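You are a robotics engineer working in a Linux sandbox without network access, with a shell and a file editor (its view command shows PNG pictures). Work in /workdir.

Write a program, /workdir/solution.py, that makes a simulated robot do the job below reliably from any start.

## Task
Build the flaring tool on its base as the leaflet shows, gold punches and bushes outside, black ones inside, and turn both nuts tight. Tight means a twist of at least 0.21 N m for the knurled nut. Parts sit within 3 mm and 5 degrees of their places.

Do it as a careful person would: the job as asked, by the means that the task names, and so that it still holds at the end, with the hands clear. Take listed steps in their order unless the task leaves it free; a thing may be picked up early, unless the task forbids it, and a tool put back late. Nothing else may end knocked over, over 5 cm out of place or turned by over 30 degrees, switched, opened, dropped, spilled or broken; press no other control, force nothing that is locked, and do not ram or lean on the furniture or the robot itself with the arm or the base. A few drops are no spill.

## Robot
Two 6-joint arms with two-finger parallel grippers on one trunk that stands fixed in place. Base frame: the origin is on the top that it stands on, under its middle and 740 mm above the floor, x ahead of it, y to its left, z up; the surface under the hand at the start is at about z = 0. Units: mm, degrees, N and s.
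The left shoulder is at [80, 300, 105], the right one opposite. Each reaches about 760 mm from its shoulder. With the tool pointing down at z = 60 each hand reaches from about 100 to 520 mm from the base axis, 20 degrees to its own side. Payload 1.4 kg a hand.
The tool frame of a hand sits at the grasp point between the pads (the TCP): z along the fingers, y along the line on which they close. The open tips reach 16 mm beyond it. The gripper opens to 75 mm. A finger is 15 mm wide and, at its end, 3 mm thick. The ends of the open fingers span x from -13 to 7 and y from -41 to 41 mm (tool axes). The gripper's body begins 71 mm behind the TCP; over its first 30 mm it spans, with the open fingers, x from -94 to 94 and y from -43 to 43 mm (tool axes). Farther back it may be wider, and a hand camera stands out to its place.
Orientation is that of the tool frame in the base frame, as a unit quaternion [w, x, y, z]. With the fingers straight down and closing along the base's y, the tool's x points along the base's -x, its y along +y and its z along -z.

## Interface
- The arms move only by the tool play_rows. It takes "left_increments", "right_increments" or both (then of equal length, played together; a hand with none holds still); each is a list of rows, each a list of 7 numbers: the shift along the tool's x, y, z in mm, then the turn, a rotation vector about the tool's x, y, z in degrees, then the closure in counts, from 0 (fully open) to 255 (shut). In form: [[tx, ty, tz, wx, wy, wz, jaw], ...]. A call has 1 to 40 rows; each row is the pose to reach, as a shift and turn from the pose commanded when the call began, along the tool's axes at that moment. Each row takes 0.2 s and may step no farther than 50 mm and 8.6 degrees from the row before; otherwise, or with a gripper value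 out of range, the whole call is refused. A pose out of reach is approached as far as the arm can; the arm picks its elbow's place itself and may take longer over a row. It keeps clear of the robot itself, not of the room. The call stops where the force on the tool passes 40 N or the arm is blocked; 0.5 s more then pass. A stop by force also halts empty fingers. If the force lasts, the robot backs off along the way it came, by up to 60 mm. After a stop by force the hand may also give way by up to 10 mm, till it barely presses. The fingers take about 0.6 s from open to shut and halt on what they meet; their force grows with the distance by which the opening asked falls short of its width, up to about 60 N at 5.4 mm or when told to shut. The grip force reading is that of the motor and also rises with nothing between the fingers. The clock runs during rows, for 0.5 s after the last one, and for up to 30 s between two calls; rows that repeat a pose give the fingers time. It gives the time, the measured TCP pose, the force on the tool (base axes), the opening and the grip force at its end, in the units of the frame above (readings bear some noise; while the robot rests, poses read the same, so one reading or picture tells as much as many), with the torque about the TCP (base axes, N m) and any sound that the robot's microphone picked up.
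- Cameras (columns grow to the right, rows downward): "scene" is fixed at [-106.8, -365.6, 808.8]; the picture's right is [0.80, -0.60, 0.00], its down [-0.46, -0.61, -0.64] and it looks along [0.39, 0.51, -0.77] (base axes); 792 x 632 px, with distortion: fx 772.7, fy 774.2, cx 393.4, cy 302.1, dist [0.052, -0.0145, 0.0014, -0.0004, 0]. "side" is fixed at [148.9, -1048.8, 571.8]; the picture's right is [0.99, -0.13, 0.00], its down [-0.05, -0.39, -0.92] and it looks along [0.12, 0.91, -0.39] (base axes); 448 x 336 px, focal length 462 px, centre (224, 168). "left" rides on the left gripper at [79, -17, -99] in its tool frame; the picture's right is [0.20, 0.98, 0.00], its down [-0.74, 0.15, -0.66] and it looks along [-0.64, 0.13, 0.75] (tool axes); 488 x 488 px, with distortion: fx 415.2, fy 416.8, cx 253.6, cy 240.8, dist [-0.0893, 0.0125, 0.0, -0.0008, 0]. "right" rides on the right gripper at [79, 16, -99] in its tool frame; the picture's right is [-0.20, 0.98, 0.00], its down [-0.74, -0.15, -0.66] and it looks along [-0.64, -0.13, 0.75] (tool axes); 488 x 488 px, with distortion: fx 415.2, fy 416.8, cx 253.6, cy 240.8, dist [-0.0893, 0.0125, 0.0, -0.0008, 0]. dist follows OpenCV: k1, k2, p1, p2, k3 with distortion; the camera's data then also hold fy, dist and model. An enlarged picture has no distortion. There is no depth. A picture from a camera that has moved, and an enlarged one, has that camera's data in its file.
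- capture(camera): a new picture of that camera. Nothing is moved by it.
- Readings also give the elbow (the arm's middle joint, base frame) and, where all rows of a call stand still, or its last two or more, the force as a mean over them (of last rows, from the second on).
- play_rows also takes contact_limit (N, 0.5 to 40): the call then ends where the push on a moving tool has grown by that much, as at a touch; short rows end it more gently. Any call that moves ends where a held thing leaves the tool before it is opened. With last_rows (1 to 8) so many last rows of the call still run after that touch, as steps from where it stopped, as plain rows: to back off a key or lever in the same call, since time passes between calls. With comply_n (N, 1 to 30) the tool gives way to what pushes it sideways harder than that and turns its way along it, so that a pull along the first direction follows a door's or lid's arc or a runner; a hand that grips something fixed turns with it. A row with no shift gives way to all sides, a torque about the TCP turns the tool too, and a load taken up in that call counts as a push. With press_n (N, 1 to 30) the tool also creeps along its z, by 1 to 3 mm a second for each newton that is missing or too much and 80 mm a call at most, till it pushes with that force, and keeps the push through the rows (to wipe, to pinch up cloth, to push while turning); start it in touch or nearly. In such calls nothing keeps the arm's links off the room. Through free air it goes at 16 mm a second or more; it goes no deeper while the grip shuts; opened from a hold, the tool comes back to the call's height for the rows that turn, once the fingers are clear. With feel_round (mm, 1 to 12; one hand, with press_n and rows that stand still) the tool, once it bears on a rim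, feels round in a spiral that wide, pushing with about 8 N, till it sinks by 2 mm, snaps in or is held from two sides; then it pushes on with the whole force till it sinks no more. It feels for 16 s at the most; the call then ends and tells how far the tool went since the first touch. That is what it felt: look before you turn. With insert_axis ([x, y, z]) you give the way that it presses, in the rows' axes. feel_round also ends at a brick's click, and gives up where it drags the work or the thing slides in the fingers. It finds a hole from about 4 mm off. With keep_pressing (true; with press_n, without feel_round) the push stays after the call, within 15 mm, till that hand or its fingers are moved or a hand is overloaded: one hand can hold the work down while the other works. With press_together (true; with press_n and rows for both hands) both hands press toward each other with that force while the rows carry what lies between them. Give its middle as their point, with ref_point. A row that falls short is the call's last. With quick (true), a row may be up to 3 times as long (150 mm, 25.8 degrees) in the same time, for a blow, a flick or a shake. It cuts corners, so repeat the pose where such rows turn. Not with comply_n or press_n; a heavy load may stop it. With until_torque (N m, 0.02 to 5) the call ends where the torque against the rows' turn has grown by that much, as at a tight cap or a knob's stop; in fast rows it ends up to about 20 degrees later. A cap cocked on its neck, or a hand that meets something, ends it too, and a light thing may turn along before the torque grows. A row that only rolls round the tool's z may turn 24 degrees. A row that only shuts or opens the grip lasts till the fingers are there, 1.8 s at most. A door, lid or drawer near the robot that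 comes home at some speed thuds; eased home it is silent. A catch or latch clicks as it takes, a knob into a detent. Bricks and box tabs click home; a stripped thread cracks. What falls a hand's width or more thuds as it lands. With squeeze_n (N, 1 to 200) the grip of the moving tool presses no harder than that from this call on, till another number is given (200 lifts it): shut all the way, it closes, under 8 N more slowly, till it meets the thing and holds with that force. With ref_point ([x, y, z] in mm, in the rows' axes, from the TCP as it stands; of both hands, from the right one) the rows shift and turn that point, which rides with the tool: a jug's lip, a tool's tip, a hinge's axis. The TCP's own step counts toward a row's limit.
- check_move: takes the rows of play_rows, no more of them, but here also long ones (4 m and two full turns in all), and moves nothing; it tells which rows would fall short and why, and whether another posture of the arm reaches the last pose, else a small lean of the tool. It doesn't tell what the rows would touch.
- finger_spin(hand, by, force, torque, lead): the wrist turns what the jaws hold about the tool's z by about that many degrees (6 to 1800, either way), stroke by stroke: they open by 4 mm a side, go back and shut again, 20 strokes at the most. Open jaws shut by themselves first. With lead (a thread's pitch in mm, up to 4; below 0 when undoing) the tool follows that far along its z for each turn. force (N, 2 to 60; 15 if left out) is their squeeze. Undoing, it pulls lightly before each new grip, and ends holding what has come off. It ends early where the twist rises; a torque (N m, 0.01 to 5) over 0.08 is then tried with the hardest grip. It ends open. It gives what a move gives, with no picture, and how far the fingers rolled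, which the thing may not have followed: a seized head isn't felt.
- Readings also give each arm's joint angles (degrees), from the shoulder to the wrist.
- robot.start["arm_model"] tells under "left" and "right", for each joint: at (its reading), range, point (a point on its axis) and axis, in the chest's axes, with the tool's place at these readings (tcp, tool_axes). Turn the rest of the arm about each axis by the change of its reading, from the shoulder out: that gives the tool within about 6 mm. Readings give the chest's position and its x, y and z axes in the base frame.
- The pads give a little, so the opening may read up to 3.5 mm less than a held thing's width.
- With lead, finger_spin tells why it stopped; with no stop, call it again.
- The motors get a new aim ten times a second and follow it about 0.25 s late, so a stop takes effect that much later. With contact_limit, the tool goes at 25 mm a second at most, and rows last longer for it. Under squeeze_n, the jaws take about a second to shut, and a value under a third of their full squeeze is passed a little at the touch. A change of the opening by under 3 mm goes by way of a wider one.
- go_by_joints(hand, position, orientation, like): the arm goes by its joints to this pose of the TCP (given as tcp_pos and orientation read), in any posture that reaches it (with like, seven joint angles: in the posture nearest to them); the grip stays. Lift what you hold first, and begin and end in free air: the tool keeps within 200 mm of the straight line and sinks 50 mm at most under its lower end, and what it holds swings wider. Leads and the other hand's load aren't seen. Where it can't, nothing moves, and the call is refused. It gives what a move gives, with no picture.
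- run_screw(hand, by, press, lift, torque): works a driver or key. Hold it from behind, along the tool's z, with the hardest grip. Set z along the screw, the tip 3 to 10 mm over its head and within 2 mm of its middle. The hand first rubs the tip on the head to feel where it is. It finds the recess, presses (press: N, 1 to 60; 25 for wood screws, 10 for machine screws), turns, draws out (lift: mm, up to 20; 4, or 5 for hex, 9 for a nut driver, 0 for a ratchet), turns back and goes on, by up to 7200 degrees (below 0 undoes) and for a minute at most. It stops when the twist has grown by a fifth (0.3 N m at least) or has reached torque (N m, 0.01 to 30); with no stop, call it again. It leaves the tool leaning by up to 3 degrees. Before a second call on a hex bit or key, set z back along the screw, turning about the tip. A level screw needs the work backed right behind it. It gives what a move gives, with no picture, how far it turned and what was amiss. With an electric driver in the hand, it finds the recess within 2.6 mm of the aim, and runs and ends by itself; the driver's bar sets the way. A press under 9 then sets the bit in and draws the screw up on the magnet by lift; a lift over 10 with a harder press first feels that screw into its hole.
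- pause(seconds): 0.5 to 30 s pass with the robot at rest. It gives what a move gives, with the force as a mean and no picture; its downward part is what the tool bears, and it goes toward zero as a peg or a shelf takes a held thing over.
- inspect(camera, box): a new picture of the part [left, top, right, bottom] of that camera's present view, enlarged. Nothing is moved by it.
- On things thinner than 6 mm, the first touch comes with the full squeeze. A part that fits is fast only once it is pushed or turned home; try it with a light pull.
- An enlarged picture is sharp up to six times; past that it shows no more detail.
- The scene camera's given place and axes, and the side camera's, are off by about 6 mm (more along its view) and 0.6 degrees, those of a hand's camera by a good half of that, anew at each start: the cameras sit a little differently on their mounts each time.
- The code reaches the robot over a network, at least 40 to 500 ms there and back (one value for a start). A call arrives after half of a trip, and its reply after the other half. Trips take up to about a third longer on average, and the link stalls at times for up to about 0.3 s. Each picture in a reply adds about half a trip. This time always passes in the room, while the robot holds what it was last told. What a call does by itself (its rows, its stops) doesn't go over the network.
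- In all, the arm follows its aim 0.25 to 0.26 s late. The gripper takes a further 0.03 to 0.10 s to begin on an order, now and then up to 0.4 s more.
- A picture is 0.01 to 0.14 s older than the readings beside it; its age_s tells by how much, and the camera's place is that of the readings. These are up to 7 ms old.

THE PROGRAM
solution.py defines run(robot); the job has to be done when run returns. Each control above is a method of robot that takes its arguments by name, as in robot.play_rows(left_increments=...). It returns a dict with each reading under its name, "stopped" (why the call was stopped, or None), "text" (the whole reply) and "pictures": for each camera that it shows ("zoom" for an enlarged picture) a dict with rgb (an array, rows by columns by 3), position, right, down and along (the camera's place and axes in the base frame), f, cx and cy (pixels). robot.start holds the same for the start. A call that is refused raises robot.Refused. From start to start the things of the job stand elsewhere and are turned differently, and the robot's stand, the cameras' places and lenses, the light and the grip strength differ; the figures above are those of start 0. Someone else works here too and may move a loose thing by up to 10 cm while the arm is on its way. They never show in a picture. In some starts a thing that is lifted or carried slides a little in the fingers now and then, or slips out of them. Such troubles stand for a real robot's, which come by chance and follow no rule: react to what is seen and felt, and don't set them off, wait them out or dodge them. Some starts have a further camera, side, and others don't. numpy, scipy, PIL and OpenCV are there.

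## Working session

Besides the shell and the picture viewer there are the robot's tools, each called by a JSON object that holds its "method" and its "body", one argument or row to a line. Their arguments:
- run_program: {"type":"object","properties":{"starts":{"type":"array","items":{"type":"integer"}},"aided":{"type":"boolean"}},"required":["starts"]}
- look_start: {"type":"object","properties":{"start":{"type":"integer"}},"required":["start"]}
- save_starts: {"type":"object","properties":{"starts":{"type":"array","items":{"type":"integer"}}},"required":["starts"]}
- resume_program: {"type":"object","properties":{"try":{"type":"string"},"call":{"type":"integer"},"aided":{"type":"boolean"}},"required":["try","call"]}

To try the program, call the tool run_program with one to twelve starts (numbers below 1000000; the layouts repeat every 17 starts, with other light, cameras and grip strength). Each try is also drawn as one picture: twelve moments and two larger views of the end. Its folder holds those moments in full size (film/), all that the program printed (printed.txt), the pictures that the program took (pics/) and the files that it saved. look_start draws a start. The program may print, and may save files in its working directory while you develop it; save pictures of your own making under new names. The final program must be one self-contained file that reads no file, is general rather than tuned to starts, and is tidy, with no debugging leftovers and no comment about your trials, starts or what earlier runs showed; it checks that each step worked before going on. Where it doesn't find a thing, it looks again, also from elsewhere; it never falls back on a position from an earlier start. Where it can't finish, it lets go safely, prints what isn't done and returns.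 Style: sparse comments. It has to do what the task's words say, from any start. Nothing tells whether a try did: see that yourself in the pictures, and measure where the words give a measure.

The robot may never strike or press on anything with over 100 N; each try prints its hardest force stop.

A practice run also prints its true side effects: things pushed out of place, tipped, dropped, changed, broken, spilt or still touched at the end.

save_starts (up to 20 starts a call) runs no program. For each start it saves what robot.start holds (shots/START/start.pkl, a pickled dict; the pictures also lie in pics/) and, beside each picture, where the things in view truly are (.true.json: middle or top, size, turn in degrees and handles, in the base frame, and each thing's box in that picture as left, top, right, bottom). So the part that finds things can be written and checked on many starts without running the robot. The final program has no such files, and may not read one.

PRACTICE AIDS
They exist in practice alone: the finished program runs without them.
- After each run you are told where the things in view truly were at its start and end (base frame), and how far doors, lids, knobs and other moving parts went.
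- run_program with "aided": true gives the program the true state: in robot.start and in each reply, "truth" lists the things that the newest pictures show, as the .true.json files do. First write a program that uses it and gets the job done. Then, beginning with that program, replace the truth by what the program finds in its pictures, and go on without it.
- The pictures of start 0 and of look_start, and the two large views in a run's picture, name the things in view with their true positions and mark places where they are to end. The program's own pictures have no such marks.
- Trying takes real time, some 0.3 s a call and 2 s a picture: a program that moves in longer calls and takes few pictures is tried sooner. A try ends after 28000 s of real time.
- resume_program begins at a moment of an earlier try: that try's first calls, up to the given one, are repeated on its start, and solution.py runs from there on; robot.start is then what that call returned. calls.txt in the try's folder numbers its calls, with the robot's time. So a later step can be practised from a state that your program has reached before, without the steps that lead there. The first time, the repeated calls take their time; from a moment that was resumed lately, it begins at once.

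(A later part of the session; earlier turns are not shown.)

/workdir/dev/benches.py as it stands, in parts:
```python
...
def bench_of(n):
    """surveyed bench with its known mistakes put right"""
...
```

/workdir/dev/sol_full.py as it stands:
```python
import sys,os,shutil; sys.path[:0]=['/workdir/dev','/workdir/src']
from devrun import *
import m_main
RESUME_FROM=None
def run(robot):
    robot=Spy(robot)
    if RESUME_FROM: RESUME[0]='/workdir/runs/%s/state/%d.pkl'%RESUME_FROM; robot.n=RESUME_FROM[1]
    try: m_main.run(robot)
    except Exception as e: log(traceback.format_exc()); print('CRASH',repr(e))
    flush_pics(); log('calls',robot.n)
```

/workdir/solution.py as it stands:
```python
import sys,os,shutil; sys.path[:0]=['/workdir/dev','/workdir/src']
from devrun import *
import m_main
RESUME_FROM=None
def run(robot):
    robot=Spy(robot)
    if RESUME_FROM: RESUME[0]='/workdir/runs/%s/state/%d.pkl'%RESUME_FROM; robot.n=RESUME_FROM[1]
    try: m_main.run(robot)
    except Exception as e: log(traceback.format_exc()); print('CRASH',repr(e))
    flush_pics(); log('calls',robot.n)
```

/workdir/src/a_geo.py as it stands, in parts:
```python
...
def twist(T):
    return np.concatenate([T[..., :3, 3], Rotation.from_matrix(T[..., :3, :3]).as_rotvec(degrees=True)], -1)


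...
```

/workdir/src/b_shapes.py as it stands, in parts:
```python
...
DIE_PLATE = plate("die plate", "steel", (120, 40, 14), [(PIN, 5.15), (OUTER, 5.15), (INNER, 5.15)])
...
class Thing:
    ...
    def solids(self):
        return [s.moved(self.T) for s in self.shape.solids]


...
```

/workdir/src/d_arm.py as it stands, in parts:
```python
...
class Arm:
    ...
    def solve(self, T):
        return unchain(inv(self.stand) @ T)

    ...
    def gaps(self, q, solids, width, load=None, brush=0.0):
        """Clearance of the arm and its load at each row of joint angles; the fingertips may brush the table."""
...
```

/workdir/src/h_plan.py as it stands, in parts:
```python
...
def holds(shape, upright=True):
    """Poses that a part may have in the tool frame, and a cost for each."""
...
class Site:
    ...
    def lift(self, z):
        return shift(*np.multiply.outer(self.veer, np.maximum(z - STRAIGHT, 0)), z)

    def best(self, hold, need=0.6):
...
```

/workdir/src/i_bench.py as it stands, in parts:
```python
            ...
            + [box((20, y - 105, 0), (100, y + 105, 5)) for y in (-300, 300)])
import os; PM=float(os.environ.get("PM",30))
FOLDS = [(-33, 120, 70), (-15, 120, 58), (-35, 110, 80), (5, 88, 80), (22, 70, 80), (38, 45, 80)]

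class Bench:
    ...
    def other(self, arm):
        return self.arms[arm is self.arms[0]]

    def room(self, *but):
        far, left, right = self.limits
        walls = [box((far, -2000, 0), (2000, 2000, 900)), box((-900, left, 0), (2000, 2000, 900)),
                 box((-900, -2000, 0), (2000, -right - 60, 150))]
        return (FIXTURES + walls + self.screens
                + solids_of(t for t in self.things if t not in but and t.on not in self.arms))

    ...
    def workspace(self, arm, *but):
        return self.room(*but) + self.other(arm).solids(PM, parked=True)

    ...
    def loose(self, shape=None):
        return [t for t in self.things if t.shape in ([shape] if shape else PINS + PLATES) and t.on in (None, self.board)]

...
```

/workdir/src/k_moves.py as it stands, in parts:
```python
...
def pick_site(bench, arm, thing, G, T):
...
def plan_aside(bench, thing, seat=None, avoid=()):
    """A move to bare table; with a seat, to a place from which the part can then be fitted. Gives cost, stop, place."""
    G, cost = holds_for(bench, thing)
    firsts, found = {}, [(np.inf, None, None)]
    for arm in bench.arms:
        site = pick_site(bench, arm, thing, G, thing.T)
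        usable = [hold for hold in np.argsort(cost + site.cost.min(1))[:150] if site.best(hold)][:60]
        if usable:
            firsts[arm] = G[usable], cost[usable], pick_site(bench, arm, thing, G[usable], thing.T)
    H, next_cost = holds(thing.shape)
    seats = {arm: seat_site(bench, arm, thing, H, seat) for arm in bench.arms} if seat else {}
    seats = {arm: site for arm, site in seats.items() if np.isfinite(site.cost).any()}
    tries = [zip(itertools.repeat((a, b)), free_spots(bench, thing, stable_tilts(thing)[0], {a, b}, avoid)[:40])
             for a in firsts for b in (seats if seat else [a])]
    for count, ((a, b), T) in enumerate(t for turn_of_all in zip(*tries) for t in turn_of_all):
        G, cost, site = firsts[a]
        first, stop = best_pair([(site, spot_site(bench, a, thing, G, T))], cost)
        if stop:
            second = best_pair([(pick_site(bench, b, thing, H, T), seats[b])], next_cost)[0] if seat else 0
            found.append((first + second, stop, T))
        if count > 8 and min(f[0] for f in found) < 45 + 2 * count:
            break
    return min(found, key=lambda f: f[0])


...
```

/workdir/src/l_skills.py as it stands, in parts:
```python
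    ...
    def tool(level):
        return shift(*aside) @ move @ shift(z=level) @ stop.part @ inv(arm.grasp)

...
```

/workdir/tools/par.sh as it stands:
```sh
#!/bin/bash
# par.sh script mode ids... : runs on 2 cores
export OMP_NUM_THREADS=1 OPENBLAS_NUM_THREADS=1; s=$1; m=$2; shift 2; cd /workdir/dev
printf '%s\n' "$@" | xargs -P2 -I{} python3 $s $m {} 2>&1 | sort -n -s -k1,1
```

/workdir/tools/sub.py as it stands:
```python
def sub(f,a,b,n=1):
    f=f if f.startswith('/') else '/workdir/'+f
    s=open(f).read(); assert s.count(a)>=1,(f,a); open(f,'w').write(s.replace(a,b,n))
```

```bash
cd /workdir; cat src/b_shapes.py; cat > /tmp/t2.py <<'E'
import sys; sys.path[:0]=['/workdir/dev','/workdir/src']
from benches import *
b=bench_of(4); L,R=b.arms
for a in b.arms: a.failures=[]; a.read=a.rest.copy()
t=b.loose(DIE_PLATE)[0]; print(twist(t.T), L.errors.round(1), R.errors.round(1))
G,c=holds(DIE_PLATE)
for a in b.arms:
    s=pick_site(b,a,t,G,t.T)
    print(a.name,np.isfinite(s.cost).sum(),s.cost.min(),s.veer)
    ok=[h for h in range(len(G)) if np.isfinite(s.cost[h]).any() and s.best(h)]
    print(len(ok))
    h,k=np.nonzero(np.isfinite(s.cost))
    if len(h):
      for name,sol in (('fix',FIXTURES),('other',b.other(a).solids(0,parked=True)),('room',b.room(t)),('none',[])):
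        g=np.min([a.gaps(a.solve(s.lift(z[k])@s.tool[h,k]),sol,s.width,brush=4) for z in s.rises],0)
        print(name,np.sort(g)[-8:],(g>0.6).sum())
E
PM=18 python3 /tmp/t2.py
```

```text
from a_geo import *


# ---------------------------------------------------------------- the parts

class Shape:
    """Boxes, turned bodies (x, y, profile of radius and height), holes (x, y, z, radius, chamfer), printed lines."""

    def __init__(self, name, colour, boxes=(), turned=(), holes=(), lines=(), pitch=0.25):
        self.name, self.colour, self.pitch, self.holes = name, colour, pitch, holes
        self.solids = [box(lo, hi) for lo, hi in boxes]
        self.barrels = []
        edges = []
        for lo, hi in boxes:
            for k, si, sj in itertools.product(range(3), (0, 1), (0, 1)):
                i, j = (k + 1) % 3, (k + 2) % 3
                t = np.arange(lo[k] + 1, hi[k] - 1, pitch)
                P = np.zeros((len(t), 3))
                P[:, k], P[:, i], P[:, j] = t, (lo, hi)[si][i], (lo, hi)[sj][j]
                e = np.eye(3)
                edges.append(np.stack(np.broadcast_arrays(P, e[k], e[i] * (2 * si - 1), e[j] * (2 * sj - 1)), 1))
        for x, y, profile in turned:
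            p = np.array(profile, float)
            d = unit(np.diff(p, axis=0))
            for k in range(1, len(p) - 1):
                if d[k - 1, 0] * d[k, 1] > d[k - 1, 1] * d[k, 0]:
                    edges.append(self.circle(x, y, *p[k], (d[k - 1, 1], -d[k - 1, 0]), (d[k, 1], -d[k, 0])))
                else:
                    edges.append(self.circle(x, y, *p[k], *[(1, 0)] * 2))
            for k in range(1, len(p) - 2):
                (r, z0), (r1, z1) = p[k], p[k + 1]
                if r == r1 and z1 - z0 > 2:
                    self.barrels.append((x, y, r, z0, z1))
                    self.solids.append(rod((x, y, p[k - 1, 1]), (x, y, p[k + 2, 1]), r))
        for x, y, z, r, chamfer in holes:
            edges.append(self.circle(x, y, r + chamfer, z, (0, 1), (0, 1)))
            if chamfer:
                edges.append(self.circle(x, y, r, z - chamfer, (-0.6, 0.8), (-0.6, 0.8)))
        for a, b in np.array(lines, float):
            P = np.linspace(a, b, int(norm(b - a) / pitch))
            edges.append(np.stack(np.broadcast_arrays(P, unit(b - a), UP, UP), 1))
        self.edges = np.concatenate(edges)
        self.hull = np.concatenate([s.corners() for s in self.solids])
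        self.lo, self.hi = self.hull.min(0), self.hull.max(0)
        self.round, self.width = not boxes, 2 * self.hi[1]

    def circle(self, x, y, r, z, *normals):
        a = np.arange(0, 2 * np.pi, self.pitch / r)
        e = np.stack([np.cos(a), np.sin(a), 0 * a], 1)
        return np.stack([e * r + (x, y, z), np.cross(UP, e)] + [e * u + UP * v for u, v in normals], 1)

    def outline(self, eye, spacing):
        """Points and tangents of the edges that face an eye."""
        E = self.edges[::max(1, round(spacing / self.pitch))]
        sight = unit(eye - E[:, 0])
        E = E[((E[:, 2:] * sight[:, None]).sum(-1) > 0.03).any(1)]
        P, tangent = [E[:, 0]], [E[:, 1]]
        for x, y, r, z0, z1 in self.barrels:
            far, z = np.hypot(eye[0] - x, eye[1] - y), np.arange(z0 + 0.5, z1 - 0.3, spacing)
            for a in np.arctan2(eye[1] - y, eye[0] - x) + np.arccos(min(r / far, 1)) * np.array([-1, 1]):
                P.append(np.stack(np.broadcast_arrays(x + r * np.cos(a), y + r * np.sin(a), z), 1))
                tangent.append(np.tile(UP, (len(z), 1)))
        return np.concatenate(P), np.concatenate(tangent)


def pin(name, colour, side, grip, bore=(), shank=0):
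    """A turned part; side lists radius and height from the bottom up, grip is where the jaws take it."""
    top = side[-1][1]
    shape = Shape(name, colour, turned=[(0, 0, [(0, 0)] + side + [(0, top)])], holes=[(0, 0, top, *bore)] if bore else [])
    shape.grip, shape.shank = grip, shank
    shape.spheres = np.c_[shape.hull[::2] * (0.95, 0.95, 1), np.full(len(shape.hull) // 2, 1.5)]
    return shape


def plate(name, colour, size, holes, turned=()):
    x, y, z = size
    shape = Shape(name, colour, [((-x / 2, -y / 2, 0), (x / 2, y / 2, z))], turned,
                  [(s * u, 0, z, r, 0.9) for u, r in holes for s in (-1, 1)], pitch=0.5)
    shape.grip = z / 2
    shape.spheres = grid(np.linspace(3 - x / 2, x / 2 - 3, int(x / 10)), np.linspace(3 - y / 2, y / 2 - 3, 5),
                         [4.5], [5]).T
    return shape


POST, PIN, OUTER, INNER, POST_TOP = 80, 50, 33, 11, 117
BASE = plate("base", "black", (200, 90, 22), [(PIN, 5.15)],
             [(s * POST, 0, [(0, 22), (7, 22), (7, 97), (5, 98.8), (5, 114.5), (4, POST_TOP), (0, POST_TOP)])
              for s in (-1, 1)])
DIE_PLATE = plate("die plate", "steel", (120, 40, 14), [(PIN, 5.15), (OUTER, 5.15), (INNER, 5.15)])
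PUNCH_PLATE = plate("punch plate", "red", (196, 44, 14), [(POST, 7.3), (OUTER, 4.15), (INNER, 4.15)])
BACKING_PLATE = plate("backing plate", "steel", (196, 44, 8), [(POST, 7.3)])
DOWEL = pin("dowel", "steel", [(3.85, 0), (5, 1.15), (5, 38.85), (3.85, 40)], 32, shank=16)
COLLAR = pin("collar", "gold", [(14, 0), (14, 9.5), (13.5, 10)], 5.5, (7.25, 0.9))
SPRING = pin("spring", "blue", [(12.5, 0), (12.5, 2.2), (12, 2.2), (12, 35.8), (12.5, 35.8), (12.5, 38)], 27, (7.5, 0))
NUT = pin("nut", "black", [(10.4, 0), (10.4, 5), (15.6, 5), (15.6, 16)], 10.5, (5.2, 0.9))
BUSH = {c: pin(c + " bush", c, [(4.2, 0), (5, 0.8), (5, 13), (7, 13), (7, 22.2), (6.2, 23)], 18.5, (1.3, 0), 13)
        for c in ("gold", "black")}
PUNCH = {c: pin(c + " punch", c, [(0.5, 0), (1.5, 1.9), (1.5, 12.3), (2.6, 12.3), (4, 13.5), (4, 30), (6, 30),
                                  (6, 39.2), (5.2, 40)], 35, shank=30) for c in ("gold", "black")}
GUIDE = pin("guide post", "steel", [(7, 0), (7, 97)], 58)
PLATES = [DIE_PLATE, PUNCH_PLATE, BACKING_PLATE]
PINS = [DOWEL, COLLAR, SPRING, NUT, *BUSH.values(), *PUNCH.values()]
BOARD = Shape("board", "wood", [((-104, -104, 0), (104, 104, 35))], pitch=0.5,
              turned=[(x, s * y, [(0, 35), (r, 35), (r, 40), (r - 1, 41), (0, 41)])
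                      for x, y, r in ((26, 26, 6), (78, 26, 6), (78, 78, 4)) for s in (-1, 1)],
              holes=[(-26, y, 35, 4.2, 0.9) for y in (-78, -26, 26, 78)] + [(26, y, 35, 5.2, 0.9) for y in (-78, 78)])
BOARD_STOCK = ([(BUSH["gold" if y > 0 else "black"], -78, y, 22) for y in (-78, -26, 26, 78)]
               + [(shape, x, s * y, 35) for shape, x, y in ((COLLAR, 26, 26), (SPRING, 78, 26), (NUT, 78, 78))
                  for s in (-1, 1)])
RACK = Shape("rack", "wood", [((-118, -105, 0), (118, 105, 11))] + [((-118, y - 6, 11), (118, y + 6, 22)) for y in (-25, 25)],
             pitch=0.5)
LEAFLET = Shape("leaflet", "paper", [((0, -209, -2), (298, 209, 0))], pitch=1.0,
                lines=[((8, y, 0), (268, y, 0)) for y in (-199, -100, 0, 100, 199)]
                + [((x, -199, 0), (x, 199, 0)) for x in (8, 95, 182, 268)])
LEAFLET_SLANT = turn(1, -60.5)


class Thing:
    staged = 0

    def __init__(self, shape, T, on=None):
        self.shape, self.T, self.on = shape, T, on

    @property
    def centre(self):
        return apply(self.T, (self.shape.lo + self.shape.hi) / 2)

    def solids(self):
        return [s.moved(self.T) for s in self.shape.solids]


def lies(shape, T):
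    return shape.round and abs(T[2, 2]) < 0.94


def solids_of(things):
    return [s for t in things for s in t.solids()]
[ 185.4 -261.4    8.1  -16.4   -6.2   38.7] [-0.8  0.1  0.2 -1.  -0.7 -2.5  0.   0.   0.6  0.8  4.4 -3.9 -7.1  0.2 -0.1  0.   0.1 -0.6 -0.2  0.5 -0.2] [ 0.1  0.8 -0.3  1.6  1.9 -3.2 -0.   0.   0.5  0.1  1.9 -3.   3.7  0.   0.  -0.  -0.1 -0.3  0.2 -0.7  0.3]
left 1126 2.9257366850098423 [ 0. -0.]
232
fix [11.3 11.4 11.5 11.6 11.7 11.8 12.  12. ] 808
other [11.3 11.4 11.5 11.6 11.7 11.8 12.  12. ] 459
room [ 9.7  9.8  9.9 10.  10.1 10.4 11.  11.5] 770
none [11.3 11.4 11.5 11.6 11.7 11.8 12.  12. ] 808
right 1280 1.9494463238716069 [1.  0.3]
68
fix [ 8.2  8.4  9.   9.4 10.1 10.4 11.4 11.8] 100
other [ 8.2  8.4  9.   9.4 10.1 10.4 11.4 11.8] 100
room [5.1 5.1 5.5 5.5 5.5 6.  6.4 6.5] 68
none [ 8.2  8.4  9.   9.4 10.1 10.4 11.4 11.8] 100
```

```bash
cd /workdir; PYTHONPATH=tools python3 - <<'E'
from sub import sub
sub('src/k_moves.py','''        usable = [hold for hold in np.argsort(cost + site.cost.min(1))[:150] if site.best(hold)][:60]
''','''        usable = list(itertools.islice(filter(site.best, np.argsort(cost + site.cost.min(1))), 50))
        usable = np.array(usable, int)
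''')
sub('src/k_moves.py','''        usable = list(itertools.islice(filter(site.best, np.argsort(cost + site.cost.min(1))), 50))
        usable = np.array(usable, int)
''','''        usable = list(itertools.islice(filter(site.best, np.argsort(cost + site.cost.min(1))), 50))
''')
sub('src/i_bench.py','import os; PM=float(os.environ.get("PM",30))\n','')
sub('src/i_bench.py','solids(PM, parked=True)','solids(20, parked=True)')
E
time tools/par.sh t_plan.py all 4 5 7 9 12 13
```

```text
4 drag r lean -15 (430,-171,-2)>(195,-100,-19) 458>30 awk 30 t1 r245 r245 do:L15/4/3 do:L5/2/4 [dipl:L21/4 (185,-261,39)>(455,375,119) t14] dipl:L-10/3/5 blbu:L-15/2/2 blbu:L-15/2/2 gobu:L-10/2/2 gobu:L10/3/6 co:R20/7/5 co:L-15/2/13 sp:L-20/2/3 sp:L-30/2/3 pupl:R-11/2/3 gopu:R45/9/7 gopu:L-50/8/9 blpu:L-75/4/16 blpu:R-50/13/9 bapl:R0/2/4 nu:L-20/2/3 nu:L-25/2/3
5 drag r lean -20 (272,43,176)>(160,-42,-139) 144>25 awk 25 t1 l240 r245 do:L0/2/2 do:L-40/3/3 dipl:R-10/2/4 blbu:L0/2/2 blbu:L-5/2/2 gobu:L0/2/2 gobu:L0/2/2 co:L15/3/4 co:L15/3/9 sp:L-20/2/3 sp:L-20/2/3 pupl:R-10/2/3 gopu:L-50/8/7 t11 [blpu:L-95/2 (141,108,-134)>(330,50,-59) t20] blpu:R-50/6/9 [blpu:L85/4 (227,184,140)>(355,75,-120) t21] blpu:R60/3/10 [gopu:L65/2 (564,274,-153)>(405,450,119) t9] gopu:L-55/6/10 bapl:R-10/4/3 nu:L-10/4/3 nu:L-15/2/3
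7 clear gold punch 14 drag l lean -25 (457,50,97)>(211,41,-171) 643>35 awk 35 t10 l95 l240 do:L0/5/2 do:L0/2/2 dipl:R-10/3/4 blbu:L-10/2/2 blbu:L-10/2/2 gobu:L-10/2/3 gobu:L-10/2/2 co:L15/3/9 co:L-20/2/13 sp:L-25/2/3 sp:L-25/2/3 pupl:R-15/3/3 blpu:L50/8/8 gopu:L55/10/9 [blpu:L-100/8 (474,209,42)>(230,-75,0) t16] blpu:R-65/4/12 [gopu:L110/27 (157,379,-168)>(205,-75,0) t12] gopu:R-65/4/13 bapl:R-15/4/3 nu:L-20/2/3 nu:L-25/2/3
9 clear die plate 9 drag l lean -20 (391,208,93)>(215,20,39) 197>0 awk 0 t5 l240 l240 do:L5/5/3 do:L0/3/2 dipl:R-10/2/4 blbu:L-10/2/2 blbu:L-10/2/2 gobu:L-10/2/2 gobu:L-10/2/2 co:L15/3/9 co:L15/3/4 sp:L-20/2/3 sp:L-20/2/3 pupl:R-15/3/3 blpu:L-20/3/4 gopu:L50/10/11 t11 gopu:L-50/13/7 blpu:L-75/3/21 bapl:R-15/3/3 nu:L-10/3/4 nu:L-20/2/3
12 clear dowel 5 drag l lean -25 (463,-45,102)>(195,55,167) 695>36 awk 36 t8 l240 l240 do:R0/2/2 do:L0/2/2 dipl:R-25/10/6 blbu:L-5/2/2 blbu:L-5/2/2 gobu:L-5/2/3 gobu:L-5/2/2 co:L-15/2/13 co:L-15/2/13 sp:L-20/2/3 sp:L-20/2/3 pupl:R10/2/7 gopu:L60/4/10 blpu:L60/11/10 gopu:L-75/8/22 blpu:L-65/22/13 bapl:R10/3/6 nu:L-10/3/3 nu:L-10/3/3
13 clear punch plate 8 drag r lean -25 (518,-135,93)>(275,-174,2) 903>142 clear punch plate 8 drag r lean -20 (275,-174,2)>(181,-24,-62) 142>11 awk 11 t8 l245 r240 do:L0/6/2 do:L-40/3/4 dipl:R-5/2/2 blbu:L-10/2/2 blbu:L-10/2/2 gobu:L-5/2/2 gobu:L-10/2/5 co:L-15/2/13 co:L-20/2/13 sp:L-20/3/3 sp:L-25/2/3 pupl:L-15/2/3 gopu:L60/4/10 gopu:L60/9/10 blpu:L-80/12/21 [blpu:L-110/7 (490,31,27)>(305,0,-59) t12] blpu:R-50/6/9 bapl:R-31/9/5 nu:L-20/3/3 nu:L-25/2/3
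real	2m34.591s
user	4m50.558s
sys	0m5.506s
```

```bash
cd /workdir; rm -rf old/src_033; cp -r src old/src_033; cp dev/sol_full.py solution.py
```

```text
(no output)
```

{"method": "run_program", "body": {
  "starts": [67,70,71,72,74,75,77,81]
}}

```text
start 67: the program ran to its end; ended at 1584 s after 975 calls; force stops 0; side effects: none; picture: runs/033_start67/film.png
truly, at the start (base frame, mm): tool base middle [255.0, 58.0, 58.0], turned -165.0 degrees; die plate middle [233.0, -246.0, 7.0], turned -99.0 degrees; punch plate middle [460.0, -231.0, 29.0], turned -91.0 degrees; backing plate middle [546.0, -233.0, 26.0], turned -91.0 degrees; gold die bush middle [324.0, 457.0, 34.0], turned -88.0 degrees; gold punch middle [427.0, 566.0, 5.0], turned 154.0 degrees; black die bush middle [329.0, 353.0, 34.0], turned -88.0 degrees; black punch middle [634.0, 442.0, 5.0], turned -139.0 degrees; black die bush middle [331.0, 301.0, 34.0], turned -88.0 degrees; black punch middle [411.0, 220.0, 5.0], turned -59.0 degrees; gold die bush middle [326.0, 405.0, 34.0], turned -88.0 degrees; gold punch middle [240.0, 221.0, 5.0], turned 92.0 degrees; dowel pin middle [541.0, 370.0, 20.0], turned -2.0 degrees; brass collar middle [430.0, 409.0, 40.0], turned -88.0 degrees; die spring middle [482.0, 412.0, 54.0], turned -88.0 degrees; dowel pin middle [225.0, 198.0, 20.0], turned 71.0 degrees
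truly, at the end (base frame, mm): tool base middle [253.0, 77.0, 58.0], turned -153.0 degrees; die plate middle [253.0, 78.0, 29.0], turned -153.0 degrees; punch plate middle [253.0, 78.0, 77.0], turned -153.0 degrees; backing plate middle [253.0, 77.0, 98.0], turned -153.0 degrees; gold die bush middle [282.0, 93.0, 35.0], turned 117.0 degrees; black die bush middle [263.0, 83.0, 35.0], turned -123.0 degrees; black die bush middle [243.0, 73.0, 35.0], turned -138.0 degrees; black punch middle [244.0, 73.0, 74.0], turned -3.0 degrees; gold die bush middle [223.0, 63.0, 35.0], turned -108.0 degrees; gold punch middle [283.0, 93.0, 74.0], turned 77.0 degrees; brass collar middle [324.0, 114.0, 27.0], turned -3.0 degrees; die spring middle [324.0, 114.0, 51.0], turned -138.0 degrees; dowel pin middle [297.0, 101.0, 26.0], turned -81.0 degrees; brass collar middle [182.0, 40.0, 27.0], turned -167.0 degrees; die spring middle [182.0, 41.0, 51.0], turned -152.0 degrees; knurled nut middle [324.0, 114.0, 110.0], turned 109.0 degrees
Setback: the die plate is not where it was
Done: the tool is built and both nuts are tight.

start 70: the program ran to its end; ended at 1713 s after 970 calls; force stops 0; side effects: none; picture: runs/033_start70/film.png
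truly, at the start (base frame, mm): tool base middle [369.0, 121.0, 58.0], turned -90.0 degrees; die plate middle [318.0, -160.0, 17.0], turned 147.0 degrees; punch plate middle [455.0, -233.0, 29.0], turned -84.0 degrees; backing plate middle [540.0, -224.0, 26.0], turned -84.0 degrees; gold die bush middle [291.0, 474.0, 34.0], turned -82.0 degrees; gold punch middle [254.0, -7.0, 5.0], turned -137.0 degrees; black die bush middle [306.0, 371.0, 34.0], turned -82.0 degrees; black punch middle [635.0, 454.0, 5.0], turned 143.0 degrees; black die bush middle [313.0, 320.0, 34.0], turned -82.0 degrees; black punch middle [442.0, 217.0, 5.0], turned 12.0 degrees; gold die bush middle [298.0, 423.0, 34.0], turned -82.0 degrees; gold punch middle [239.0, 108.0, 5.0], turned -168.0 degrees; dowel pin middle [440.0, 261.0, 20.0], turned 117.0 degrees; brass collar middle [401.0, 438.0, 40.0], turned -82.0 degrees; die spring middle [453.0, 445.0, 54.0], turned -82.0 degrees; dowel pin middle [491.0, 233.0, 20.0], turned -115.0 degrees
truly, at the end (base frame, mm): tool base middle [227.0, 82.0, 58.0], turned -147.0 degrees; die plate middle [227.0, 82.0, 29.0], turned -147.0 degrees; punch plate middle [227.0, 82.0, 77.0], turned -147.0 degrees; backing plate middle [227.0, 81.0, 98.0], turned 33.0 degrees; gold die bush middle [254.0, 100.0, 35.0], turned 123.0 degrees; gold punch middle [199.0, 64.0, 74.0], turned -23.0 degrees; black punch middle [218.0, 76.0, 74.0], turned -125.0 degrees; black punch middle [236.0, 88.0, 74.0], turned 66.0 degrees; gold punch middle [254.0, 100.0, 74.0], turned -26.0 degrees; brass collar middle [294.0, 125.0, 27.0], turned -147.0 degrees; die spring middle [293.0, 126.0, 51.0], turned -147.0 degrees; brass collar middle [160.0, 38.0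, 27.0], turned 63.0 degrees; die spring middle [160.0, 38.0, 51.0], turned -161.0 degrees; knurled nut middle [294.0, 126.0, 110.0], turned 156.0 degrees; knurled nut middle [160.0, 38.0, 110.0], turned 156.0 degrees; tool parts block middle [379.0, 409.0, 21.0], turned -82.0 degrees
Done: the tool is built and both nuts are tight.

start 71: the program ran to its end; ended at 4031 s after 2388 calls; force stops 0; side effects: none; picture: runs/033_start71/film.png
truly, at the start (base frame, mm): tool base middle [436.0, 155.0, 58.0], turned 75.0 degrees; die plate middle [190.0, -168.0, 7.0], turned -171.0 degrees; punch plate middle [178.0, 71.0, 7.0], turned 25.0 degrees; backing plate middle [459.0, -186.0, 26.0], turned -95.0 degrees; gold die bush middle [267.0, 508.0, 34.0], turned -90.0 degrees; gold punch middle [370.0, 288.0, 5.0], turned -93.0 degrees; black die bush middle [267.0, 404.0, 34.0], turned -90.0 degrees; black punch middle [282.0, 187.0, 5.0], turned -38.0 degrees; black die bush middle [267.0, 352.0, 34.0], turned -90.0 degrees; black punch middle [233.0, 175.0, 5.0], turned -166.0 degrees; gold die bush middle [267.0, 456.0, 34.0], turned -90.0 degrees; gold punch middle [484.0, 525.0, 5.0], turned -152.0 degrees; dowel pin middle [188.0, 420.0, 20.0], turned -2.0 degrees; brass collar middle [371.0, 456.0, 40.0], turned -90.0 degrees; die spring middle [423.0, 456.0, 54.0], turned -90.0 degrees; dowel pin middle [241.0, 271.0, 20.0], turned 165.0 degrees
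truly, at the end (base frame, mm): tool base middle [233.0, 11.0, 58.0], turned 37.0 degrees; die plate middle [234.0, 11.0, 29.0], turned -142.0 degrees; punch plate middle [234.0, 11.0, 77.0], turned 37.0 degrees; backing plate middle [364.0, -448.0, 4.0], turned 60.0 degrees; gold punch middle [207.0, -9.0, 74.0], turned 95.0 degrees; black punch middle [225.0, 4.0, 74.0], turned -131.0 degrees; black punch middle [233.0, 175.0, 5.0], turned -166.0 degrees; gold punch middle [260.0, 31.0, 74.0], turned 3.0 degrees; dowel pin middle [273.0, 41.0, 26.0], turned -176.0 degrees; brass collar middle [297.0, 59.0, 27.0], turned -158.0 degrees; die spring middle [297.0, 60.0, 51.0], turned -173.0 degrees; brass collar middle [170.0, -38.0, 27.0], turned 37.0 degrees; die spring middle [170.0, -37.0, 51.0], turned -173.0 degrees; knurled nut middle [334.0, 174.0, 8.0], turned -134.0 degrees; knurled nut middle [352.0, 308.0, 8.0], turned 107.0 degrees; tool parts block middle [345.0, 430.0, 21.0], turned -90.0 degrees
Setback: the black punch has tumbled
Setback: the black punch does not get to its place
Setback: the left arm was stopped: stopped in row 8 (left hand): the held thing left the tool; the commanded pose is now the measured one
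Setback: the nut has tumbled
Setback: the backing plate is not where it was
Setback: the right arm was stopped: stopped in row 19 (right hand): the held thing left the tool; the commanded pose is now the measured one
Setback: the left arm was stopped: stopped in row 33 (left hand): the held thing left the tool; the commanded pose is now the measured one
Setback: the black punch does not get to its place
CRASH TimeoutError('dev cap')

start 72: the program ran to its end; ended at 2239 s after 1556 calls; force stops 0; side effects: none; picture: runs/033_start72/film.png
truly, at the start (base frame, mm): tool base middle [433.0, -166.0, 58.0], turned -2.0 degrees; die plate middle [189.0, -256.0, 13.0], turned -140.0 degrees; punch plate middle [278.0, -426.0, 19.0], turned 178.0 degrees; backing plate middle [414.0, -377.0, 26.0], turned -94.0 degrees; gold die bush middle [240.0, 212.0, 34.0], turned -88.0 degrees; gold punch middle [484.0, 43.0, 5.0], turned -179.0 degrees; black die bush middle [245.0, 108.0, 34.0], turned -88.0 degrees; black punch middle [486.0, -9.0, 5.0], turned 40.0 degrees; black die bush middle [247.0, 56.0, 34.0], turned -88.0 degrees; black punch middle [360.0, 355.0, 5.0], turned 56.0 degrees; gold die bush middle [243.0, 160.0, 34.0], turned -88.0 degrees; gold punch middle [444.0, -61.0, 5.0], turned -14.0 degrees; dowel pin middle [264.0, 330.0, 20.0], turned -19.0 degrees; brass collar middle [346.0, 164.0, 40.0], turned -88.0 degrees; die spring middle [398.0, 166.0, 54.0], turned -88.0 degrees; dowel pin middle [394.0, -2.0, 20.0], turned -59.0 degrees
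truly, at the end (base frame, mm): tool base middle [219.0, -97.0, 58.0], turned -20.0 degrees; die plate middle [218.0, -97.0, 29.0], turned -20.0 degrees; punch plate middle [219.0, -97.0, 77.0], turned 160.0 degrees; backing plate middle [218.0, -98.0, 99.0], turned -21.0 degrees; dowel pin middle [172.0, -79.0, 26.0], turned -37.0 degrees; brass collar middle [144.0, -70.0, 27.0], turned -140.0 degrees; die spring middle [294.0, -124.0, 51.0], turned -125.0 degrees; dowel pin middle [265.0, -114.0, 26.0], turned -72.0 degrees; brass collar middle [294.0, -125.0, 27.0], turned -95.0 degrees; die spring middle [143.0, -69.0, 51.0], turned -140.0 degrees; knurled nut middle [294.0, -124.0, 114.0], turned -128.0 degrees; knurled nut middle [143.0, -69.0, 108.0], turned 170.0 degrees; tool plate rest middle [328.0, -371.0, 11.0], turned -94.0 degrees; tool parts block middle [322.0, 137.0, 21.0], turned -88.0 degrees
Setback: the nut does not run down
Setback: the nut does not run down
Setback: the nut does not run down
Setback: the nut does not run down
Setback: the nut does not run down
Setback: the nut does not run down
Setback: the nut does not run down
Setback: the nut does not run down
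Setback: the nut does not run down
Setback: the nut does not run down
Not done (too many setbacks). Not fitted: none. Nuts not tight: 2.

start 74: the program ran to its end; ended at 2028 s after 1002 calls; force stops 0; side effects: none; picture: runs/033_start74/film.png
truly, at the start (base frame, mm): tool base middle [314.0, 98.0, 58.0], turned -102.0 degrees; die plate middle [247.0, -341.0, 15.0], turned 138.0 degrees; punch plate middle [378.0, -262.0, 29.0], turned -78.0 degrees; backing plate middle [462.0, -245.0, 26.0], turned -78.0 degrees; gold die bush middle [267.0, 408.0, 34.0], turned -90.0 degrees; gold punch middle [267.0, -106.0, 5.0], turned 79.0 degrees; black die bush middle [267.0, 304.0, 34.0], turned -90.0 degrees; black punch middle [468.0, 190.0, 5.0], turned -59.0 degrees; black die bush middle [267.0, 252.0, 34.0], turned -90.0 degrees; black punch middle [172.0, 102.0, 5.0], turned -6.0 degrees; gold die bush middle [267.0, 356.0, 34.0], turned -90.0 degrees; gold punch middle [440.0, 55.0, 5.0], turned 62.0 degrees; dowel pin middle [459.0, 468.0, 20.0], turned -150.0 degrees; brass collar middle [371.0, 356.0, 40.0], turned -90.0 degrees; die spring middle [423.0, 356.0, 54.0], turned -90.0 degrees; dowel pin middle [195.0, 256.0, 20.0], turned 136.0 degrees
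truly, at the end (base frame, mm): tool base middle [273.0, 68.0, 58.0], turned -120.0 degrees; die plate middle [273.0, 68.0, 29.0], turned -120.0 degrees; punch plate middle [273.0, 68.0, 77.0], turned 60.0 degrees; backing plate middle [273.0, 68.0, 98.0], turned 60.0 degrees; gold punch middle [257.0, 40.0, 74.0], turned -178.0 degrees; black punch middle [279.0, 78.0, 74.0], turned 63.0 degrees; gold punch middle [290.0, 97.0, 74.0], turned 1.0 degrees; brass collar middle [313.0, 137.0, 27.0], turned -135.0 degrees; die spring middle [313.0, 137.0, 51.0], turned -135.0 degrees; brass collar middle [233.0, -2.0, 27.0], turned 75.0 degrees; die spring middle [232.0, -1.0, 51.0], turned -150.0 degrees; knurled nut middle [313.0, 137.0, 110.0], turned 150.0 degrees; knurled nut middle [233.0, -1.0, 110.0], turned -133.0 degrees; tool parts block middle [345.0, 330.0, 21.0], turned -90.0 degrees; tool plate rest middle [378.0, -262.0, 11.0], turned -78.0 degrees
Setback: the jaws did not close on the gold punch
Setback: the gold punch is not where it was
Done: the tool is built and both nuts are tight.

start 75: the program ran to its end; ended at 2485 s after 1511 calls; force stops 0; side effects: none; picture: runs/033_start75/film.png
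truly, at the start (base frame, mm): tool base middle [457.0, 64.0, 58.0], turned 100.0 degrees; die plate middle [275.0, -226.0, 13.0], turned -108.0 degrees; punch plate middle [430.0, -221.0, 29.0], turned -90.0 degrees; backing plate middle [516.0, -220.0, 26.0], turned -90.0 degrees; gold die bush middle [317.0, 458.0, 34.0], turned -90.0 degrees; gold punch middle [351.0, 148.0, 5.0], turned -88.0 degrees; black die bush middle [317.0, 354.0, 34.0], turned -90.0 degrees; black punch middle [482.0, 239.0, 5.0], turned 134.0 degrees; black die bush middle [317.0, 302.0, 34.0], turned -90.0 degrees; black punch middle [300.0, 191.0, 5.0], turned 176.0 degrees; gold die bush middle [317.0, 406.0, 34.0], turned -90.0 degrees; gold punch middle [124.0, 378.0, 5.0], turned -77.0 degrees; dowel pin middle [393.0, 499.0, 20.0], turned -114.0 degrees; brass collar middle [421.0, 406.0, 40.0], turned -90.0 degrees; die spring middle [473.0, 406.0, 54.0], turned -90.0 degrees; dowel pin middle [264.0, 510.0, 20.0], turned -141.0 degrees
truly, at the end (base frame, mm): tool base middle [234.0, 55.0, 58.0], turned -160.0 degrees; die plate middle [234.0, 55.0, 29.0], turned -160.0 degrees; punch plate middle [235.0, 55.0, 77.0], turned -160.0 degrees; backing plate middle [235.0, 55.0, 98.0], turned -160.0 degrees; gold die bush middle [203.0, 44.0, 35.0], turned -130.0 degrees; gold punch middle [266.0, 66.0, 74.0], turned -22.0 degrees; black die bush middle [224.0, 51.0, 35.0], turned -115.0 degrees; black die bush middle [244.0, 59.0, 35.0], turned -146.0 degrees; black punch middle [245.0, 59.0, 74.0], turned -38.0 degrees; gold die bush middle [265.0, 66.0, 35.0], turned 120.0 degrees; dowel pin middle [187.0, 38.0, 26.0], turned 174.0 degrees; brass collar middle [159.0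, 28.0, 27.0], turned -175.0 degrees; die spring middle [159.0, 28.0, 51.0], turned -175.0 degrees; brass collar middle [310.0, 82.0, 27.0], turned 80.0 degrees; die spring middle [310.0, 83.0, 51.0], turned -130.0 degrees; knurled nut middle [159.0, 28.0, 119.0], turned -175.0 degrees
Setback: the gold punch cannot be fitted as it is held
Setback: the gold punch is not where it was
Setback: cannot find the gold punch
Setback: the gold punch did not come up
Setback: no free path for the left arm
Setback: no arm can turn this nut
Setback: no arm can turn this nut
Setback: no arm can turn this nut
Setback: no arm can turn this nut
Setback: no arm can turn this nut
Setback: no arm can turn this nut
Setback: no arm can turn this nut
Setback: no arm can turn this nut
Setback: no arm can turn this nut
Setback: no arm can turn this nut
Not done (too many setbacks). Not fitted: none. Nuts not tight: 2.

start 77: the program ran to its end; ended at 1795 s after 982 calls; force stops 0; side effects: none; picture: runs/033_start77/film.png
truly, at the start (base frame, mm): tool base middle [387.0, 209.0, 58.0], turned -87.0 degrees; die plate middle [240.0, 70.0, 7.0], turned -97.0 degrees; punch plate middle [230.0, -228.0, 16.0], turned 134.0 degrees; backing plate middle [458.0, -185.0, 26.0], turned -90.0 degrees; gold die bush middle [267.0, 508.0, 34.0], turned -90.0 degrees; gold punch middle [380.0, 606.0, 5.0], turned 34.0 degrees; black die bush middle [267.0, 404.0, 34.0], turned -90.0 degrees; black punch middle [263.0, 321.0, 25.0], turned 47.0 degrees; black die bush middle [267.0, 352.0, 34.0], turned -90.0 degrees; black punch middle [279.0, 265.0, 5.0], turned 118.0 degrees; gold die bush middle [267.0, 456.0, 34.0], turned -90.0 degrees; gold punch middle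 [204.0, 305.0, 5.0], turned -44.0 degrees; dowel pin middle [301.0, 548.0, 20.0], turned -93.0 degrees; brass collar middle [371.0, 456.0, 40.0], turned -90.0 degrees; die spring middle [423.0, 456.0, 54.0], turned -90.0 degrees; dowel pin middle [497.0, 274.0, 20.0], turned -27.0 degrees
truly, at the end (base frame, mm): tool base middle [240.0, 44.0, 58.0], turned -127.0 degrees; die plate middle [241.0, 44.0, 29.0], turned -127.0 degrees; punch plate middle [240.0, 44.0, 77.0], turned -127.0 degrees; backing plate middle [240.0, 44.0, 98.0], turned -127.0 degrees; brass collar middle [288.0, 108.0, 27.0], turned -142.0 degrees; die spring middle [288.0, 108.0, 51.0], turned -157.0 degrees; dowel pin middle [210.0, 4.0, 26.0], turned -120.0 degrees; brass collar middle [192.0, -20.0, 27.0], turned 53.0 degrees; die spring middle [192.0, -20.0, 51.0], turned -172.0 degrees; knurled nut middle [288.0, 108.0, 110.0], turned 66.0 degrees; knurled nut middle [192.0, -20.0, 110.0], turned -68.0 degrees; tool parts block middle [345.0, 430.0, 21.0], turned -90.0 degrees; tool plate rest middle [373.0, -185.0, 11.0], turned -90.0 degrees
Setback: the dowel is not where it was
Setback: the base is not where it was
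Done: the tool is built and both nuts are tight.

start 81: the program ran to its end; ended at 2273 s after 1534 calls; force stops 0; side effects: none; picture: runs/033_start81/film.png
truly, at the start (base frame, mm): tool base middle [514.0, -134.0, 58.0], turned -87.0 degrees; die plate middle [316.0, -498.0, 15.0], turned 129.0 degrees; punch plate middle [339.0, -180.0, 7.0], turned 28.0 degrees; backing plate middle [558.0, -479.0, 26.0], turned -100.0 degrees; gold die bush middle [317.0, 258.0, 34.0], turned -90.0 degrees; gold punch middle [210.0, 157.0, 5.0], turned -78.0 degrees; black die bush middle [317.0, 154.0, 34.0], turned -90.0 degrees; black punch middle [362.0, 5.0, 5.0], turned 87.0 degrees; black die bush middle [317.0, 102.0, 34.0], turned -90.0 degrees; black punch middle [506.0, 43.0, 5.0], turned 115.0 degrees; gold die bush middle [317.0, 206.0, 34.0], turned -90.0 degrees; gold punch middle [218.0, 339.0, 5.0], turned -34.0 degrees; dowel pin middle [406.0, 64.0, 20.0], turned -176.0 degrees; brass collar middle [421.0, 206.0, 40.0], turned -90.0 degrees; die spring middle [473.0, 206.0, 54.0], turned -90.0 degrees; dowel pin middle [523.0, 305.0, 20.0], turned -65.0 degrees
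truly, at the end (base frame, mm): tool base middle [206.0, -97.0, 58.0], turned 160.0 degrees; die plate middle [206.0, -97.0, 29.0], turned 160.0 degrees; punch plate middle [206.0, -97.0, 77.0], turned -20.0 degrees; backing plate middle [205.0, -98.0, 99.0], turned -21.0 degrees; gold punch middle [175.0, -86.0, 74.0], turned -39.0 degrees; black punch middle [196.0, -93.0, 74.0], turned -15.0 degrees; dowel pin middle [158.0, -80.0, 26.0], turned -49.0 degrees; brass collar middle [130.0, -70.0, 27.0], turned -170.0 degrees; die spring middle [281.0, -124.0, 51.0], turned -141.0 degrees; brass collar middle [281.0, -124.0, 27.0], turned -140.0 degrees; die spring middle [130.0, -69.0, 51.0], turned -170.0 degrees; knurled nut middle [281.0, -124.0, 114.0], turned 98.0 degrees; knurled nut middle [130.0, -69.0, 109.0], turned -70.0 degrees; tool plate rest middle [473.0, -463.0, 11.0], turned -100.0 degrees; tool parts block middle [395.0, 180.0, 21.0], turned -90.0 degrees
Setback: the nut does not run down
Setback: the nut does not run down
Setback: the nut does not run down
Setback: the nut does not run down
Setback: the nut does not run down
Setback: the nut does not run down
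Setback: the nut does not run down
Setback: the nut does not run down
Setback: the nut does not run down
Setback: the nut does not run down
Not done (too many setbacks). Not fitted: none. Nuts not tight: 2.
```

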